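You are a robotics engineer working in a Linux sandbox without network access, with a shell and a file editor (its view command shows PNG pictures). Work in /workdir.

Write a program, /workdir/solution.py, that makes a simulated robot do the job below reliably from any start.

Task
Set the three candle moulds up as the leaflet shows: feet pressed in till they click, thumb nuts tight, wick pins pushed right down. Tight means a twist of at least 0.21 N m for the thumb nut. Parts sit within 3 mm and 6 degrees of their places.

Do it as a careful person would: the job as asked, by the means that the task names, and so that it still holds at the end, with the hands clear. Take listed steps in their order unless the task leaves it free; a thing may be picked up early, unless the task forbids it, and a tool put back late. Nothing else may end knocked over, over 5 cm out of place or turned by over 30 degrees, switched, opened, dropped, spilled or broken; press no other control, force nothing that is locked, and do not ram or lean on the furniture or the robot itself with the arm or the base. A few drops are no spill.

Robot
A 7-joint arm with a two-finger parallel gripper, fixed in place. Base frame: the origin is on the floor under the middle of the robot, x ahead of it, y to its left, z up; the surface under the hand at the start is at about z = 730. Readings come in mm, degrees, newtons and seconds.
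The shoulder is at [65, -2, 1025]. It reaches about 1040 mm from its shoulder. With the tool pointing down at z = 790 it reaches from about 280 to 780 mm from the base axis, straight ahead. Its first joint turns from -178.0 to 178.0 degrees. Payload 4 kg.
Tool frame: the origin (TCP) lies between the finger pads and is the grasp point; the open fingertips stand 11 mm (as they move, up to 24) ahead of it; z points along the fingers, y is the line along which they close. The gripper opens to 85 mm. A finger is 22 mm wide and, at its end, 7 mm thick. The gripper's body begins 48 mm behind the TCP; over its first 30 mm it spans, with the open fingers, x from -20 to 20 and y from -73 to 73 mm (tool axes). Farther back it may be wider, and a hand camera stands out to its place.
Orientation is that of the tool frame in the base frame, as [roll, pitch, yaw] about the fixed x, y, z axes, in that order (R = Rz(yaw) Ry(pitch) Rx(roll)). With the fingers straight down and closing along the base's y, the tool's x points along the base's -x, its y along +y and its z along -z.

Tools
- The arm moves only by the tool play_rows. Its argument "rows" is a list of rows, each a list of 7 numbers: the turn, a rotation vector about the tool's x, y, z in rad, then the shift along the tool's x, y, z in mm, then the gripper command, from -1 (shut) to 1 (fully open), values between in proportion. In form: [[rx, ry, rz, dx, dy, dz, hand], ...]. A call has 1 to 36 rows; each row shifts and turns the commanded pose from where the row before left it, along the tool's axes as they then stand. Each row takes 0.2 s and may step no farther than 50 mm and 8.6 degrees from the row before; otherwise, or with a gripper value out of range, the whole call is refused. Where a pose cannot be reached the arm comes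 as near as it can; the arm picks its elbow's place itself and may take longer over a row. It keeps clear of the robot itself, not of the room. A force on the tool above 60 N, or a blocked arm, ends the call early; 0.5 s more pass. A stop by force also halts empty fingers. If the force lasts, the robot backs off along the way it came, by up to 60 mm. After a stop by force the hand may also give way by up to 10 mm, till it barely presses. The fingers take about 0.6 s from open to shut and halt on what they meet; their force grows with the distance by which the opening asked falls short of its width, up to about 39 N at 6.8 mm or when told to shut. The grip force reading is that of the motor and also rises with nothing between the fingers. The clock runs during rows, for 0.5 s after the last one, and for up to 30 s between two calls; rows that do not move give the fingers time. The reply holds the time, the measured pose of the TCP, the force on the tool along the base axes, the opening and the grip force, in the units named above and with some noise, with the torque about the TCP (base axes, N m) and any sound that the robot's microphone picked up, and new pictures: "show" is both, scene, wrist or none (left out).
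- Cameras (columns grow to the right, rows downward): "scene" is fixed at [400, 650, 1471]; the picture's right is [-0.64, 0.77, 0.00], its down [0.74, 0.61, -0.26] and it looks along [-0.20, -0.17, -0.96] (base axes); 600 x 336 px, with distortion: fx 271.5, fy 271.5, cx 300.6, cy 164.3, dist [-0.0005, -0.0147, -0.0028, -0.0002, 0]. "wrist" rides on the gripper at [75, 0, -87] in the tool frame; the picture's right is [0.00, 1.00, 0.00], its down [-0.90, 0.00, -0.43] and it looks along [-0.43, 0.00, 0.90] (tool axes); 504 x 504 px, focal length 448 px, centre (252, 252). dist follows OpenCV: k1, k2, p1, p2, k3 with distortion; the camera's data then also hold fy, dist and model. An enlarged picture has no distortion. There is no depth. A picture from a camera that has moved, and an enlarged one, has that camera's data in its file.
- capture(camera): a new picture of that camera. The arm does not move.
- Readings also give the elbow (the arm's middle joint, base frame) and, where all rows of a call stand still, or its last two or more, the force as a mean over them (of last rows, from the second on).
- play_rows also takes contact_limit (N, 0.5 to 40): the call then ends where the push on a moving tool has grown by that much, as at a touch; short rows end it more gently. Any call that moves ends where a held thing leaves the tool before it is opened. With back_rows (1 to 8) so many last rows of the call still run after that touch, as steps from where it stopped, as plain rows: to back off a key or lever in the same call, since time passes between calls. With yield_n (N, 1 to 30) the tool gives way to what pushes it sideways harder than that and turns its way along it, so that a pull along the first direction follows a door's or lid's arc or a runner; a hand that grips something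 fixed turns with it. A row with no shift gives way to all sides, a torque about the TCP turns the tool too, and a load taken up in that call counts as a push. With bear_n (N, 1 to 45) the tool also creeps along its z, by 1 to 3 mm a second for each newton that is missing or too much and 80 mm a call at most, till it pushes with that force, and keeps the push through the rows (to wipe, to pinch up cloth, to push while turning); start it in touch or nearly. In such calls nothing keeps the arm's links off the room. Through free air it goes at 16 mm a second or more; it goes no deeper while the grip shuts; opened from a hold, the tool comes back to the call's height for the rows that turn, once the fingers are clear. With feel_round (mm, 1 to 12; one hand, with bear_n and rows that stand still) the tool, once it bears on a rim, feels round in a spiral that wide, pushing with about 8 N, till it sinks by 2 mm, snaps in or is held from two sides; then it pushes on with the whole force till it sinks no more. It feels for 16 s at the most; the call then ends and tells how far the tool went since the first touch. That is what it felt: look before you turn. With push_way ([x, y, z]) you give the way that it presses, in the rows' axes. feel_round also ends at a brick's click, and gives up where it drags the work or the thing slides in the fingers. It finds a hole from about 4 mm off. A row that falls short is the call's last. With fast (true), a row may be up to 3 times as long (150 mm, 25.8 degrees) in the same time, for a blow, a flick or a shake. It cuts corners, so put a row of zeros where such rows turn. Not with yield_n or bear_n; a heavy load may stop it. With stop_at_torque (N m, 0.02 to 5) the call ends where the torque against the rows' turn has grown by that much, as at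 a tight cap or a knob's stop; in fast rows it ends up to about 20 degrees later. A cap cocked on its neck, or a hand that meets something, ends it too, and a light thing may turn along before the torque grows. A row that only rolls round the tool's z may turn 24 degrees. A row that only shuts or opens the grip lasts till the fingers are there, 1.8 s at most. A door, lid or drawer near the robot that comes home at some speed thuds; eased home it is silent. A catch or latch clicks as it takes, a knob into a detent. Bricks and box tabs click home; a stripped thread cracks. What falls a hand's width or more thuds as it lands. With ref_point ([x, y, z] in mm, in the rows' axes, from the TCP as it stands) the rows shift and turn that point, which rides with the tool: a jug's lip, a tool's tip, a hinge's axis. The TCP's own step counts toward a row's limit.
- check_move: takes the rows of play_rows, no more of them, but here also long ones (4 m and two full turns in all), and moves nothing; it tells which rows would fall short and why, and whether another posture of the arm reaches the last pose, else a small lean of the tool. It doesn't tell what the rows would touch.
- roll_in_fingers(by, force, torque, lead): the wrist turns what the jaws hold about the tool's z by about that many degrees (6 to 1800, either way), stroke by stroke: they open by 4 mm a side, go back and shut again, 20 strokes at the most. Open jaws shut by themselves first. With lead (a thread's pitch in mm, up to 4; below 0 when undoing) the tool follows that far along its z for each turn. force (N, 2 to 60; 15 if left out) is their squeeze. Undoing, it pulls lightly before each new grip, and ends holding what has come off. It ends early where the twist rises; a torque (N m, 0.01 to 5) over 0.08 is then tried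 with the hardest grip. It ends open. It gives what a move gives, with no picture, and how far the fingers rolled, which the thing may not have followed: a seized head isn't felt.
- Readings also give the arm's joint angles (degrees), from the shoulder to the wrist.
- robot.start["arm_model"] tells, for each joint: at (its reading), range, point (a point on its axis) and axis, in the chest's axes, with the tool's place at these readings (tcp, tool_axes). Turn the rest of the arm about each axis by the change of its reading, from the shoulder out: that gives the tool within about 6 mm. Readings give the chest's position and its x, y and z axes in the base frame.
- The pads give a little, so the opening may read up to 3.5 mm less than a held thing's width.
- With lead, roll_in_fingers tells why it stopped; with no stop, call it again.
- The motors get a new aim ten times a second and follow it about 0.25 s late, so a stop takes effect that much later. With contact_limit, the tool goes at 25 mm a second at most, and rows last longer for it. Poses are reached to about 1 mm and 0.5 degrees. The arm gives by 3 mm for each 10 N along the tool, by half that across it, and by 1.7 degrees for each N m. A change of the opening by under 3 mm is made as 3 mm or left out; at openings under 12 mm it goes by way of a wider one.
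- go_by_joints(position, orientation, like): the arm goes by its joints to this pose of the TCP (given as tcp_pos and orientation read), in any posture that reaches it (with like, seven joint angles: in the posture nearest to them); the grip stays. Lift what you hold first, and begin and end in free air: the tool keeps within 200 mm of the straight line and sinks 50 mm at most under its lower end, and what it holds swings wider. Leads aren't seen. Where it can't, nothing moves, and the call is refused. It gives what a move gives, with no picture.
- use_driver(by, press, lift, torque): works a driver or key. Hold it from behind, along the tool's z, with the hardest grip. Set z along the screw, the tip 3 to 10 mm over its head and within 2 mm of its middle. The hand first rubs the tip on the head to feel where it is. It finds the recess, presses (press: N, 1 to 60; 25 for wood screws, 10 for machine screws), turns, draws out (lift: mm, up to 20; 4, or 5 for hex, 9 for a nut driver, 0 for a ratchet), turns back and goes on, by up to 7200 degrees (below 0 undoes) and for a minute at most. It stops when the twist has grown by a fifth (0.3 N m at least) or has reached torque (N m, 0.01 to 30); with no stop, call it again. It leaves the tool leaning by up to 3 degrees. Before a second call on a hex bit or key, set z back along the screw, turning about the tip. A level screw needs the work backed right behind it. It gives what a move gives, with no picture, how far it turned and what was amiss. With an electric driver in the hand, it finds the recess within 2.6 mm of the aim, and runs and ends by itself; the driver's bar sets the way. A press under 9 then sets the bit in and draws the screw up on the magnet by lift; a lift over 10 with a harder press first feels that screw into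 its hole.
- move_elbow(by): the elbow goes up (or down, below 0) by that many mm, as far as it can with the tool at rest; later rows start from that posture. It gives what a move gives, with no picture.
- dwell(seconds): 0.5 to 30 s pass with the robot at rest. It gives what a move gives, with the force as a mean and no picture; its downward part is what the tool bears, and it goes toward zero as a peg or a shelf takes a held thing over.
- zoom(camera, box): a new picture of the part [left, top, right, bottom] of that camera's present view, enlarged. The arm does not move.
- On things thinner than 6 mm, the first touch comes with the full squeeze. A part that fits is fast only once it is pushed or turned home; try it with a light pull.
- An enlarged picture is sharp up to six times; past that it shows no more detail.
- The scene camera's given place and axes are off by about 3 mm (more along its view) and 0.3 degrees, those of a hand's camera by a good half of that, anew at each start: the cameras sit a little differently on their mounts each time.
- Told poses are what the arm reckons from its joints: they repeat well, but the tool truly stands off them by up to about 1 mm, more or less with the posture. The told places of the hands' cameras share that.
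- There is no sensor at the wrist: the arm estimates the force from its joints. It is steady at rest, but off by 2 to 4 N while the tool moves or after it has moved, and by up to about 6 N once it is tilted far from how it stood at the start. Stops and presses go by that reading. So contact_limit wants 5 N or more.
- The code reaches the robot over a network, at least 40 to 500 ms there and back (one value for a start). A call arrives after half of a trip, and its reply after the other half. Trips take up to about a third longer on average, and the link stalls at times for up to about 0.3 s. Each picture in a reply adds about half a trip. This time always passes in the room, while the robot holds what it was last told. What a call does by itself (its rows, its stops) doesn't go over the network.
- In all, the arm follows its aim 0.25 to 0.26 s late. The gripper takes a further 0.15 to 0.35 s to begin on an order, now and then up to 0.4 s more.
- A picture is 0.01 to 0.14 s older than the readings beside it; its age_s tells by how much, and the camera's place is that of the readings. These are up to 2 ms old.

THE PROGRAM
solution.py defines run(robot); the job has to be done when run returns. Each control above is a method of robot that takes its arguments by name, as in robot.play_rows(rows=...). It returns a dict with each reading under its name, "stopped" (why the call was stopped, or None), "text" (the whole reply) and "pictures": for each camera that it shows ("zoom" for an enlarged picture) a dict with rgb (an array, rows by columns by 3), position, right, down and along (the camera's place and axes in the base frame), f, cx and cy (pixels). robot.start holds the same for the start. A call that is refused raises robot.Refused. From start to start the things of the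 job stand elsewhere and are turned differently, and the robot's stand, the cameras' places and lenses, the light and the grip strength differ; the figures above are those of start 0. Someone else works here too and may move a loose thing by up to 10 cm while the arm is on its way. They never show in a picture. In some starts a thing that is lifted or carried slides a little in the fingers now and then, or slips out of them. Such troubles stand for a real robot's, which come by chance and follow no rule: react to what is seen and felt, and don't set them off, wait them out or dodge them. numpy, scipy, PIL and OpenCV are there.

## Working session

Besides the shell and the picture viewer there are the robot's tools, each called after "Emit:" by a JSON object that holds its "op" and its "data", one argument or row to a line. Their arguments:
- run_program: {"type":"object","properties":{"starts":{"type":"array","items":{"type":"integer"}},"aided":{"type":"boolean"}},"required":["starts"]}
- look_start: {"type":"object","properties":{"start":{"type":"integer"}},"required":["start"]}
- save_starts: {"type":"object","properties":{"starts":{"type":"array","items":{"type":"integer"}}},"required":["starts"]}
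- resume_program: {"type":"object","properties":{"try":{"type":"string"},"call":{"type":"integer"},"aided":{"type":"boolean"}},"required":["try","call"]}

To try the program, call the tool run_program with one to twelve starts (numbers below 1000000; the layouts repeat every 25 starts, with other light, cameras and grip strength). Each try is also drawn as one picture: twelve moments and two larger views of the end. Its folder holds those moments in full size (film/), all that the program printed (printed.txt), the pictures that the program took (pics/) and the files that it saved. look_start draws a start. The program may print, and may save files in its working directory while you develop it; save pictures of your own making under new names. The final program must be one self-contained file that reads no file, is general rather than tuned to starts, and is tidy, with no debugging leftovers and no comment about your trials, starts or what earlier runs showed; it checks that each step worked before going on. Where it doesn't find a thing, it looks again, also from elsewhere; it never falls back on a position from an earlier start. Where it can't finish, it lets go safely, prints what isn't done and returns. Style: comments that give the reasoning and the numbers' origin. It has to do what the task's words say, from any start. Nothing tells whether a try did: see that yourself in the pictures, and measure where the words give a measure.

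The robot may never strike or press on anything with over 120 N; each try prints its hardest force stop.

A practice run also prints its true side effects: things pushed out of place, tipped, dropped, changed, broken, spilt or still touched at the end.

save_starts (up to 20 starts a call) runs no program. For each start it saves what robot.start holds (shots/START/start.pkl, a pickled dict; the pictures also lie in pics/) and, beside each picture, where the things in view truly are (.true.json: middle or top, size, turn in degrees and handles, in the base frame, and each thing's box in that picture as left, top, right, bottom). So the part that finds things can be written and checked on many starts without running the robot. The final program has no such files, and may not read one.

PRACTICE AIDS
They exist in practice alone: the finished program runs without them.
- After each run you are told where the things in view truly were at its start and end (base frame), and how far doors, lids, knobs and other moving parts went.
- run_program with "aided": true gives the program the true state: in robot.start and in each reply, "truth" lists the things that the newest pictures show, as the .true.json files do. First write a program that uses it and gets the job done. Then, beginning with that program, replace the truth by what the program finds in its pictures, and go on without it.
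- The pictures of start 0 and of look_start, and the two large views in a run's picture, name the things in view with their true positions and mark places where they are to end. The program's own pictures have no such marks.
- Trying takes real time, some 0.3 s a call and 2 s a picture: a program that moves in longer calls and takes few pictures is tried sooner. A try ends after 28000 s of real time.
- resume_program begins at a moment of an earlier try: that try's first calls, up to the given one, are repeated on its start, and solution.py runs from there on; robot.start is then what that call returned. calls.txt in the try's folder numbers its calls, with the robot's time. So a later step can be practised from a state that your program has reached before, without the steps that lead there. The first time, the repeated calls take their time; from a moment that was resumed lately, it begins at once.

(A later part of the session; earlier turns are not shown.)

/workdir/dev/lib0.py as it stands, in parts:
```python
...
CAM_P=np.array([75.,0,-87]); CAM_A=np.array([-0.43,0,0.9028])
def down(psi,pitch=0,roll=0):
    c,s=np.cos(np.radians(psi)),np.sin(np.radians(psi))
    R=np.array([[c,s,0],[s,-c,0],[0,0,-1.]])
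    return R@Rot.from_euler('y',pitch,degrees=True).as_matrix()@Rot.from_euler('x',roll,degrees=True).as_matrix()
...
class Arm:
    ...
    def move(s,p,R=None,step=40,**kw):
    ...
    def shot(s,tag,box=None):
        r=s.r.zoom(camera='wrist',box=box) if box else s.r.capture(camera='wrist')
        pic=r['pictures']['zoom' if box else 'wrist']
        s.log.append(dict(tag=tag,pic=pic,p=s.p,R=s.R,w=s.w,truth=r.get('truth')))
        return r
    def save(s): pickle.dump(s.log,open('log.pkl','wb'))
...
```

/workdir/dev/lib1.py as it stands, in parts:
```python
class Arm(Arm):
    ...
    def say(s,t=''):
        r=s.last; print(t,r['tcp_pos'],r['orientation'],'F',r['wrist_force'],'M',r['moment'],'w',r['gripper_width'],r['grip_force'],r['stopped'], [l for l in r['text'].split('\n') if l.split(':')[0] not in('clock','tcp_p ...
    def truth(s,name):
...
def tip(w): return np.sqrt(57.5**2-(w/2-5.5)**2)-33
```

View /workdir/tmp/a.png

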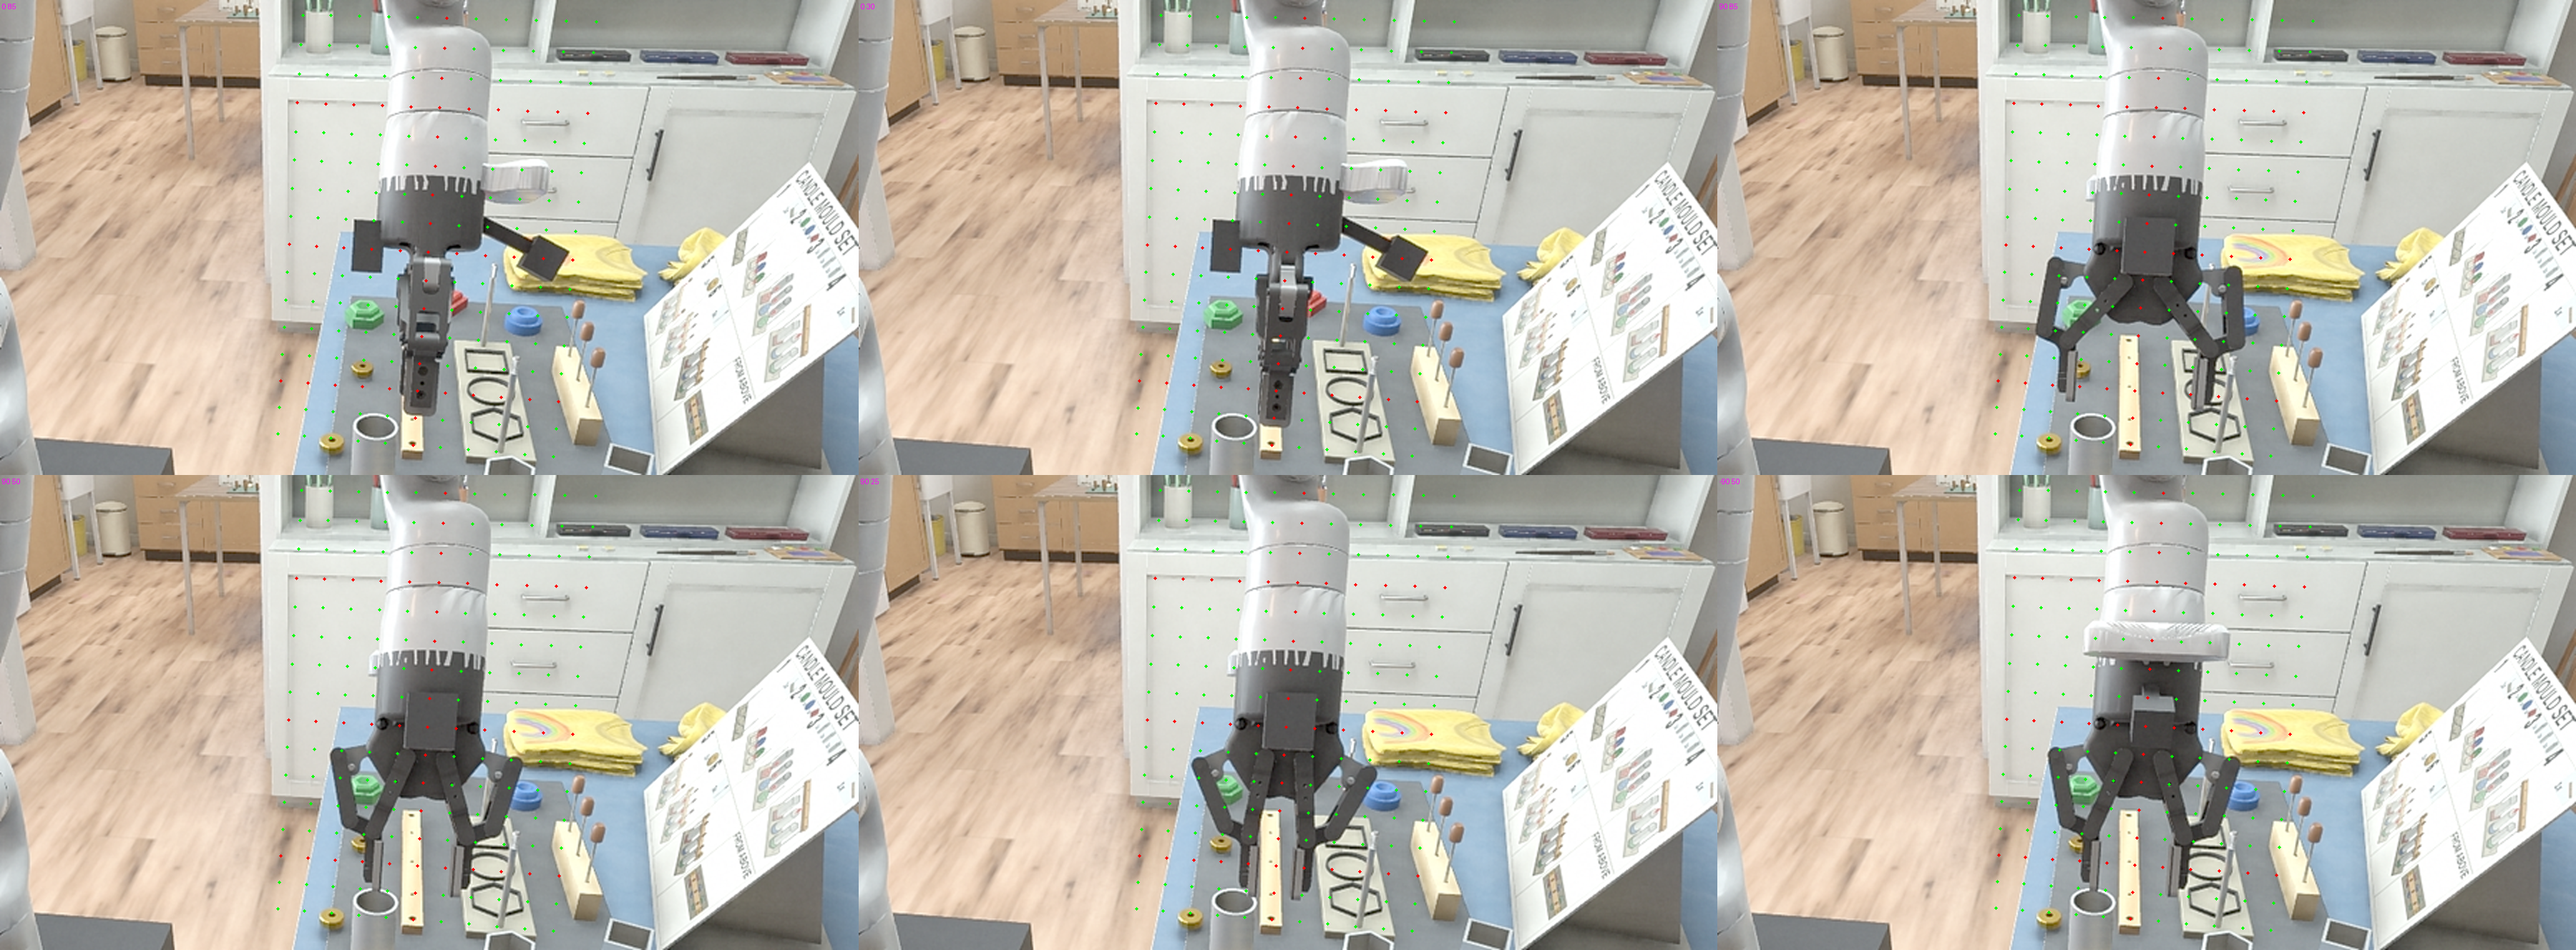

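```bash
cd /workdir
mkdir -p src; cat > src/a_shapes.py <<'E'
"""Sets up the candle mould set as its leaflet shows: feet, tubes, bridge, thumb nuts, wick pins.

Every part has a known shape, whose edges are fitted to pictures of the hand's camera. A part is
measured where it lies, again in the fingers, and its place is measured just before it goes in.
Parts that lie on their side, lean, or are too far off for an upright hand are first stood on a
free spot of the board. Units are mm, degrees and newtons; a pose is a 4 x 4 matrix in the base
frame.
"""
import itertools

import cv2
import numpy as np
from scipy import ndimage
from scipy.spatial.transform import Rotation

# ------------------------------------------------------------------------------------------------
# Poses
# ------------------------------------------------------------------------------------------------

UP = np.array([0.0, 0.0, 1.0])
EYE = np.eye(3)
DOWN = np.diag([1.0, -1.0, -1.0])   # the tool pointing down, its camera on the +x side


def unit(v):
    return v / np.maximum(np.linalg.norm(v, axis=-1, keepdims=True), 1e-9)


def wrap(angle):
    return (angle + 180) % 360 - 180


def turn(axis, angle):
    """Rotation matrix about an axis (a vector, or 0, 1, 2 for x, y, z)."""
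    axis = EYE[axis] if isinstance(axis, int) else unit(np.asarray(axis, float))
    return cv2.Rodrigues(axis * np.radians(angle))[0]


def pose(place=(0, 0, 0), axes=EYE):
    T = np.eye(4)
    T[:3, :3], T[:3, 3] = axes, place
    return T


def inverse(T):
    return pose(-T[:3, :3].T @ T[:3, 3], T[:3, :3].T)


def apply(T, points):
    return np.asarray(points) @ T[:3, :3].T + T[:3, 3]


def shifted(T, by):
    return pose(T[:3, 3] + by, T[:3, :3])


def turned(T, R, about):
    return pose(R @ (T[:3, 3] - about) + about, R @ T[:3, :3])


def angle_between(a, b):
    return np.degrees(np.arccos(np.clip(unit(a) @ unit(b), -1, 1)))


def turn_between(A, B):
    return np.degrees(np.arccos(np.clip((np.trace(A[:3, :3].T @ B[:3, :3]) - 1) / 2, -1, 1)))


def heading(v):
    return np.degrees(np.arctan2(v[1], v[0]))


def swing(a, b):
    """The smallest rotation that takes direction a to direction b."""
    axis = np.cross(a, b)
    return turn(axis if np.linalg.norm(axis) > 1e-9 else 0, angle_between(a, b))


# ------------------------------------------------------------------------------------------------
# Shapes. All sizes were measured in enlarged pictures of the parts, to about 0.2 mm. A shape's
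# origin is the middle of its underside, as it stands in the finished set.
# ------------------------------------------------------------------------------------------------

TABLE_Z = 730.0
BOARD_THICK = 9.0
BOARD_HALF = np.array([290.0, 170.0])
PLATE_HALF = np.array([137.0, 39.8])
PLATE_THICK = 12.0
SEAT_HIGH = 6.0
FLANGE_HIGH = 17.0
FOOT_HIGH = 28.0
TUBE_LONG = 80.0
POST_X = 124.0
POST_TOP = 140.3
BRIDGE_THICK = 14.0
BRIDGE_Z = PLATE_THICK + FLANGE_HIGH + TUBE_LONG    # the bridge lies on the tubes
NUT_HIGH = 16.0
PIN_ROD = 100.0
PIN_LONG = 121.0
HOLDER_HIGH = 40.0
ROUND = 32                                          # sides that stand for a circle

# For each mould: its sides, half its flange's width, and its seat's place along the plate.
MOULDS = {"square": (4, 24.5, -75.0), "round": (ROUND, 27.0, 0.0), "six-sided": (6, 26.5, 75.0)}


def lathe(sides, profile, creases=(), ribs=(), x=0.0, stretch=(1, 1)):
    """Faces and edges of a many-sided body with this profile of (half width, height) pairs.

    The rings listed in creases, and the corners along the stretches listed in ribs, always show
    in a picture. Other edges have too little contrast, and count only where they form an outline.
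    """
    a = 2 * np.pi * (np.arange(sides) + (0.5 if sides == 4 else 0)) / sides
    ring = np.c_[np.cos(a), np.sin(a)] / np.cos(np.pi / sides) * stretch
    V = np.array([np.c_[ring * r + [x, 0], np.full(sides, z)] for r, z in profile])
    W = np.roll(V, -1, axis=1)
    faces = np.stack([V[:-1], W[:-1], W[1:], V[1:]], axis=2)
    N = unit(np.cross(faces[:, :, 2] - faces[:, :, 0], faces[:, :, 3] - faces[:, :, 1]))
    edges = [(V[i, k], W[i, k], N[i - 1, k], N[i, k], i in creases)
             for i in range(1, len(profile) - 1) for k in range(sides)]
    edges += [(V[i, k], V[i + 1, k], N[i, k - 1], N[i, k], i in ribs and sides <= 6)
              for i in range(len(profile) - 1) for k in range(sides)]
    return faces.reshape(-1, 4, 3), [e for e in edges if e[2] @ e[3] < 0.9999]


def block(half, high, **marks):
    return lathe(4, [(0, 0), (1, 0), (1, high), (0, high)], stretch=half, **marks)


def hole(radius, x, z, side):
    """The mouth of a hole in a face at height z that looks up (side 1) or down (side -1)."""
    profile = [(radius + 0.1, z), (radius, z), (radius, z - 0.1 * side)][::side]
    return lathe(16, profile, creases=[1], x=x)


class Shape:
    """Faces that hide things, points along the edges, and a cloud of points on the surface."""

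    def __init__(self, pieces, gap=2.0):
        self.faces = np.concatenate([faces for faces, _ in pieces])
        a, b, n1, n2, crease = map(np.array, zip(*[e for _, edges in pieces for e in edges]))
        counts = np.maximum(1, np.round(np.linalg.norm(b - a, axis=1) / gap)).astype(int)
        i = np.repeat(np.arange(len(a)), counts)
        t = np.concatenate([(np.arange(n) + 0.5) / n for n in counts])
        self.points = a[i] + t[:, None] * (b - a)[i]
        self.tangents, self.crease = unit(b - a)[i], crease[i]
        self.normals = n1[i], n2[i]
        corners = self.faces.reshape(-1, 3)
        self.low, self.high = corners.min(axis=0), corners.max(axis=0)
        self.middle = (self.low + self.high) / 2
        self.radius = np.linalg.norm(corners - self.middle, axis=1).max()
        cloud = np.r_[corners, self.points]
        self.cloud = cloud[np.unique(np.round(cloud / 3), axis=0, return_index=True)[1]]


def foot_shape(sides, r):
    spigot = r - 6.5
    return Shape([lathe(sides, [(0, 0), (r - 0.8, 0), (r, 0.8), (r, FLANGE_HIGH),
                                (spigot, FLANGE_HIGH), (spigot, 23.9), (spigot - 2.5, FOOT_HIGH),
                                (12, FOOT_HIGH), (2.55, 16.6), (2.55, 0), (3, 0)],
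                        creases=[3, 4, 6, 7, 8, 9], ribs=[2])])


def tube_shape(sides, r):
    outer, inner = r - 3, r - 6
    return Shape([lathe(sides, [(inner, 1), (inner, 0), (outer, 0), (outer, TUBE_LONG),
                                (inner, TUBE_LONG), (inner, 1)], creases=[1, 2, 3, 4], ribs=[2])])


def plate_shape():
    z, top = PLATE_THICK, PLATE_THICK + SEAT_HIGH
    seats = [lathe(sides, [(r + 4, z), (r + 3.6, z), (r + 3.6, top), (r + 3.1, top),
                           (r + 0.6, top - 2.3), (r + 0.6, z), (r, z)], creases=[1, 5], x=x)
             for sides, r, x in MOULDS.values()]
    posts = [lathe(16, [(3.85, z), (3.85, POST_TOP - 0.9), (3, POST_TOP), (0, POST_TOP)],
                   creases=[2], x=x) for x in (-POST_X, POST_X)]
    return Shape(seats + posts + [block(PLATE_HALF, z - 0.5)], gap=3)


def bridge_shape():
    holes = [(4.25, -POST_X), (4.25, POST_X)] + [(2.1, x) for _, _, x in MOULDS.values()]
    return Shape([block((137.5, 12), BRIDGE_THICK, creases=[1, 2])]
                 + [hole(r, x, z, side) for r, x in holes
                    for z, side in ((BRIDGE_THICK, 1), (0, -1))], gap=3)


PLATE = plate_shape()
BRIDGE = bridge_shape()
BOARD = Shape([block(BOARD_HALF, BOARD_THICK)], gap=8)
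HOLDER = Shape([block((85, 15), HOLDER_HIGH)], gap=3)
NUT = Shape([lathe(12, [(4.4, 1), (4.4, 0), (8.2, 0), (8.2, 5.8), (14.5, 5.8), (14.5, 15),
                        (13.5, NUT_HIGH), (4.4, NUT_HIGH), (4.4, 1)], creases=[1, 2, 6, 7])],
            gap=1.5)
PIN = Shape([lathe(24, [(0, 0), (1.9, 0), (1.9, PIN_ROD), (5.8, PIN_ROD), (7.4, 101),
                        (7.4, 116.5), (5, PIN_LONG), (0, PIN_LONG)], creases=[6])])
E
cat > src/b_vision.py <<'E'


# ------------------------------------------------------------------------------------------------
# Fitting a shape to pictures
# ------------------------------------------------------------------------------------------------

class View:
    """A picture, its camera's pose, and the faces (fingers, other parts) that hide things in it."""

    def __init__(self, picture, hand=np.zeros((0, 4, 3))):
        self.rgb = picture["rgb"]
        self.f = picture["f"]
        self.centre = np.array([picture["cx"], picture["cy"]]) - 0.5    # counted in pixel middles
        u, _, vt = np.linalg.svd(np.c_[picture["right"], picture["down"], picture["along"]])
        self.told = self.camera = pose(picture["position"], u @ vt)
        self.hand = self.cover = hand
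        self.smooth = cv2.GaussianBlur(self.rgb.astype(np.float32), (0, 0), 0.8)
        self.fields = {}

    @property
    def eye(self):
        return self.camera[:3, 3]

    def project(self, points):
        q = (points - self.eye) @ self.camera[:3, :3]
        return q[..., :2] / np.maximum(q[..., 2:], 1.0) * self.f + self.centre

    def contains(self, pixels, border=3):
        size = np.array(self.rgb.shape[1::-1])
        return ((pixels >= border) & (pixels <= size - 1 - border)).all(axis=-1)

    def scale(self, point):
        """Pixels per mm at this point."""
        return self.f / max((point - self.eye) @ self.camera[:3, 2], 1.0)

    def direction_field(self, blur):
        """The edges' direction as (cos, sin) of its double angle, near length 1 on a clear edge."""
        if blur not in self.fields:
            image = np.sqrt(self.smooth) * 16       # evens out contrast between light and shade
            gx, gy = (cv2.Sobel(image, -1, *d, scale=1 / 8) for d in ((1, 0), (0, 1)))
            weight = 1 / ((gx * gx + gy * gy).sum(axis=2) + 5.0 ** 2)   # grain stays well below 5
            field = np.dstack([(gx * gx - gy * gy).sum(axis=2), 2 * (gx * gy).sum(axis=2)])
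            self.fields[blur] = cv2.GaussianBlur(field * weight[..., None], (0, 0), blur)
        return self.fields[blur]


def sample(image, pixels):
    """The image's values at a 2D array of pixel places; zero outside it."""
    return cv2.remap(image, pixels.astype(np.float32), None, cv2.INTER_LINEAR)


def hidden(points, eye, faces):
    """Which points lie at least half a millimetre behind one of these convex faces."""
    faces = (faces - eye).astype(np.float32)
    normals = np.cross(faces[:, 2] - faces[:, 0], faces[:, 3] - faces[:, 1])
    depths = (normals * faces[:, 0]).sum(axis=1)
    front = depths < 0
    if not front.any() or not len(points):
        return np.zeros(len(points), bool)
    faces, rays = faces[front], (points - eye).astype(np.float32)
    rays *= 1 - 0.5 / np.linalg.norm(rays, axis=1, keepdims=True)
    behind = rays @ normals[front].T < depths[front]
    for k in range(4):
        behind &= rays @ np.cross(faces[:, k], faces[:, (k + 1) % 4]).T <= 0
    return behind.any(axis=1)


def outline(shape, T, view, clip=True):
    """The edge points that the view should show: their indices, pixels, and normals in it."""
    eye = apply(inverse(T), view.eye)
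    a, b = (((eye - shape.points) * n).sum(axis=1) > 0 for n in shape.normals)
    i = np.flatnonzero(np.where(shape.crease, a | b, a != b))
    if clip:
        i = i[view.contains(view.project(apply(T, shape.points[i])))]
        i = i[~hidden(apply(T, shape.points[i]), view.eye, view.cover)]
    i = i[~hidden(shape.points[i], eye, shape.faces)]
    pixels = view.project(apply(T, shape.points[i]))
    along = view.project(apply(T, shape.points[i] + 0.1 * shape.tangents[i])) - pixels
    # Edges that run toward the camera crowd into a few pixels and would count many times over.
    keep = np.linalg.norm(along, axis=1) > 0.025 * view.scale(apply(T, shape.middle))
    return i[keep], pixels[keep], unit(along[keep])[:, ::-1] * [1, -1]


def edge_offsets(view, pixels, normals, reach):
    """For each pixel, how far along its normal a clear edge lies; nan where there is none."""
    steps = np.arange(-reach - 2, reach + 3)
    line = pixels[:, None] + steps[None, :, None] * normals[:, None]
    aside = normals[:, None, ::-1] * [1.5, -1.5]
    left, middle, right = (sample(view.smooth, line + k * aside) for k in (-1, 0, 1))
    profile = (left + middle + right) / 3
    slope = np.linalg.norm(profile[:, 2:] - profile[:, :-2], axis=2) / 2
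    slant = np.linalg.norm(right - left, axis=2)[:, 2:-2] / 3
    before, here, after = slope[:, :-2], slope[:, 1:-1], slope[:, 2:]
    # An edge is a peak of the slope above the grain, and runs within 30 degrees of the model's.
    peak = (here >= before) & (here > after) & (here > 2.0) & (slant < 0.6 * here + 0.5)
    merit = peak * np.minimum(here, 7.0) * np.exp(-1.5 * (steps[2:-2] / reach) ** 2)
    rows, best = np.arange(len(pixels)), merit.argmax(axis=1)
    before, here, after = before[rows, best], here[rows, best], after[rows, best]
    offsets = steps[best + 2] + 0.5 * (before - after) / np.minimum(before - 2 * here + after, -1e-6)
    return np.where(merit[rows, best] > 0, offsets, np.nan)


def edge_equations(shape, T, view, reach, about):
    """Each matched edge point's miss in mm, and how a small shift and turn would close it.

    Returns the rows, the misses, their weights, and how many points the view should show.
    """
    i, pixels, normals = outline(shape, T, view)
    if not len(i):
        return np.zeros((0, 6)), np.zeros(0), np.zeros(0), 0
    scale = view.scale(apply(T, shape.middle))
    reach = max(2, round(reach * scale))
    offsets = edge_offsets(view, pixels, normals, reach)
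    ok = np.isfinite(offsets)
    points, normals = apply(T, shape.points[i[ok]]), normals[ok]
    across = np.c_[normals, -((pixels[ok] - view.centre) * normals).sum(axis=1) / view.f]
    across = across @ view.camera[:3, :3].T
    scales = view.f / ((points - view.eye) @ view.camera[:3, 2])
    # A point is good to about 0.7 px, but its neighbours share part of its error.
    weights = 1 / ((1.5 / scales) ** 2 + 0.3 ** 2) / (1 + (offsets[ok] / (0.35 * reach)) ** 2)
    rows = np.c_[across, np.cross(points - about, across)]
    return rows, offsets[ok] / scales, weights, len(i)


def agreement(shape, T, views):
    """The share of the shape's edge points that have an edge under them, and their number."""
    hits = count = 0
    for view in views:
        _, pixels, normals = outline(shape, T, view)
        if len(pixels):
            slack = max(1.0, 0.4 * view.scale(apply(T, shape.middle)))
            hits += (abs(edge_offsets(view, pixels, normals, int(slack) + 1)) < slack).sum()
            count += len(pixels)
    return hits / max(count, 1), count


FREE = (8, 8, 8, 15, 15, 15)            # how far a guess may be off: along and about x, y, z
FLAT = (8, 8, 0.01, 0.01, 0.01, 15)     # the same for a thing that stands on a known surface


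def fit(shape, T, views, doubt=FREE, reaches=(3, 3, 2, 1.5, 1, 0.7, 0.7), axes=EYE, about=None):
    """Moves the pose T till the shape's edges lie on those in the views.

    doubt is given in these axes, for turns about this point of the shape. reaches is how far
    from the model, in mm, each round looks for edges.
    """
    about = shape.middle if about is None else about
    frame = np.kron(np.eye(2), axes)
    prior = frame @ np.diag(1 / np.r_[doubt[:3], np.radians(doubt[3:])] ** 2) @ frame.T
    moved = np.zeros(6)
    for reach in reaches:
        pivot = apply(T, about)
        found = [edge_equations(shape, T, view, reach, pivot)[:3] for view in views]
        rows, misses, weights = map(np.concatenate, zip(*found))
        step = np.linalg.solve(rows.T @ (rows * weights[:, None]) + prior,
                               rows.T @ (weights * misses) - prior @ moved)
        moved += step
        T = shifted(turned(T, cv2.Rodrigues(step[3:])[0], pivot), step[:3])
    return T


def sweep(shape, T, views, shifts, blur, most=90):
    """How well the edges' directions agree with the shape at T, for each of many shifts of it."""
    total, count = np.zeros(len(shifts)), np.zeros(len(shifts))
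    for view in views:
        i, pixels, normals = outline(shape, T, view, clip=False)
        some = np.linspace(0, len(i) - 1, min(most, len(i))).astype(int)
        points, pixels, (nx, ny) = apply(T, shape.points[i[some]]), pixels[some], normals[some].T
        q = ((points - view.eye) @ view.camera[:3, :3]).astype(np.float32)
        q = q + (shifts @ view.camera[:3, :3]).astype(np.float32)[:, None]
        at = q[..., :2] * (view.f / np.maximum(q[..., 2:], 1)) + view.centre.astype(np.float32)
        field = sample(view.direction_field(blur), at)
        total += field[..., 0] @ (nx * nx - ny * ny) + field[..., 1] @ (2 * nx * ny)
        # Points outside the picture count a little against a place, so that a scrap can't win.
        count += 0.4 * len(points) + 0.6 * (field[..., 0] != 0).sum(axis=1)
    return total / np.maximum(count, 1)


def grid(half, step):
    """Level shifts that fill a square."""
    line = np.arange(-half, half + 0.01, step)
    return np.array([(x, y, 0.0) for x in line for y in line])


def calibrate(views, plate):
    """The error of the camera's mount, and the plate's pose, from views of it from all sides."""
    mount, moved = np.eye(4), np.zeros(6)
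    # The mount is off by about 2 mm and 0.2 degrees; the plate lies level.
    prior = np.diag(1 / np.r_[[2.0] * 3, [0.004] * 3, [9.0] * 3, 1e-4, 1e-4, 0.1] ** 2)
    for reach in (3, 3, 2, 2, 1.5, 1, 0.7, 0.7):
        matrix, vector = prior.copy(), -prior @ np.r_[moved, np.zeros(6)]
        for view in views:
            rows, misses, weights, _ = edge_equations(PLATE, plate, view, reach, plate[:3, 3])
            spin = rows[:, 3:] + np.cross(plate[:3, 3] - view.eye, rows[:, :3])
            R = view.camera[:3, :3]
            rows = np.c_[-rows[:, :3] @ R, -spin @ R, rows]
            matrix += rows.T @ (rows * weights[:, None])
            vector += rows.T @ (weights * misses)
        step = np.linalg.solve(matrix, vector)
        moved += step[:6]
        mount = mount @ pose(step[:3], cv2.Rodrigues(step[3:6])[0])
        plate = shifted(turned(plate, cv2.Rodrigues(step[9:])[0], plate[:3, 3]), step[6:9])
        for view in views:
            view.camera = view.told @ mount
    return mount, plate
E
cat > dev/e5.py <<'E'
def run(robot):
    a=Arm(robot)
    a.move(a.p*[1,1,0]+[0,0,1080])
    az=np.degrees(np.arctan2(a.p[1],a.p[0]))
    def over(c,h=1190):
        az=np.degrees(np.arctan2(c[1],c[0]-60)); R=down(az,25.4); cam=np.array([c[0],c[1],h])
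        W=cam-R@CAM_P-309.5*R[:,2]-[60,0,1025]; r=np.hypot(*W[:2]); m=np.sqrt(720**2-W[2]**2)
        if r>m: cam[:2]-=W[:2]/r*(r-m)
        a.move(cam-R@CAM_P,R)
        if 'reach' in a.last['text']: a.say()
    P=None
    for d in (0,25,-25,50,-50,75):
        over(600*np.array([np.cos(np.radians(az+d)),np.sin(np.radians(az+d))])); r=a.shot('sweep')
        t=[t for t in r['truth'] if t['name']=='mould base plate']
        if t: P=t[0]; break
    c=np.array(P['centre'][:2]); y=np.radians(P['yaw']); ex=np.array([np.cos(y),np.sin(y)]); ey=np.array([-ex[1],ex[0]])
    for u,v in ((-300,-130),(-100,-130),(100,-130),(300,-130),(300,110),(100,110),(-100,110),(-300,110)):
        over(c+ex*u+ey*v); a.shot('survey')
    az=np.degrees(np.arctan2(c[1],c[0]-60))
    a.move([*(c-60*ey),1010],down(az-135))
    for k in (-135,-45,45,135):
        a.move([*c,915],down(az+k)); a.shot('cal')
    a.log.append(dict(tag='scene',pic=robot.start['pictures']['scene'],truth=robot.start['truth']))
    a.save()
E
cat dev/lib0.py dev/lib1.py dev/e5.py > solution.py
```

```text
(no output)
```

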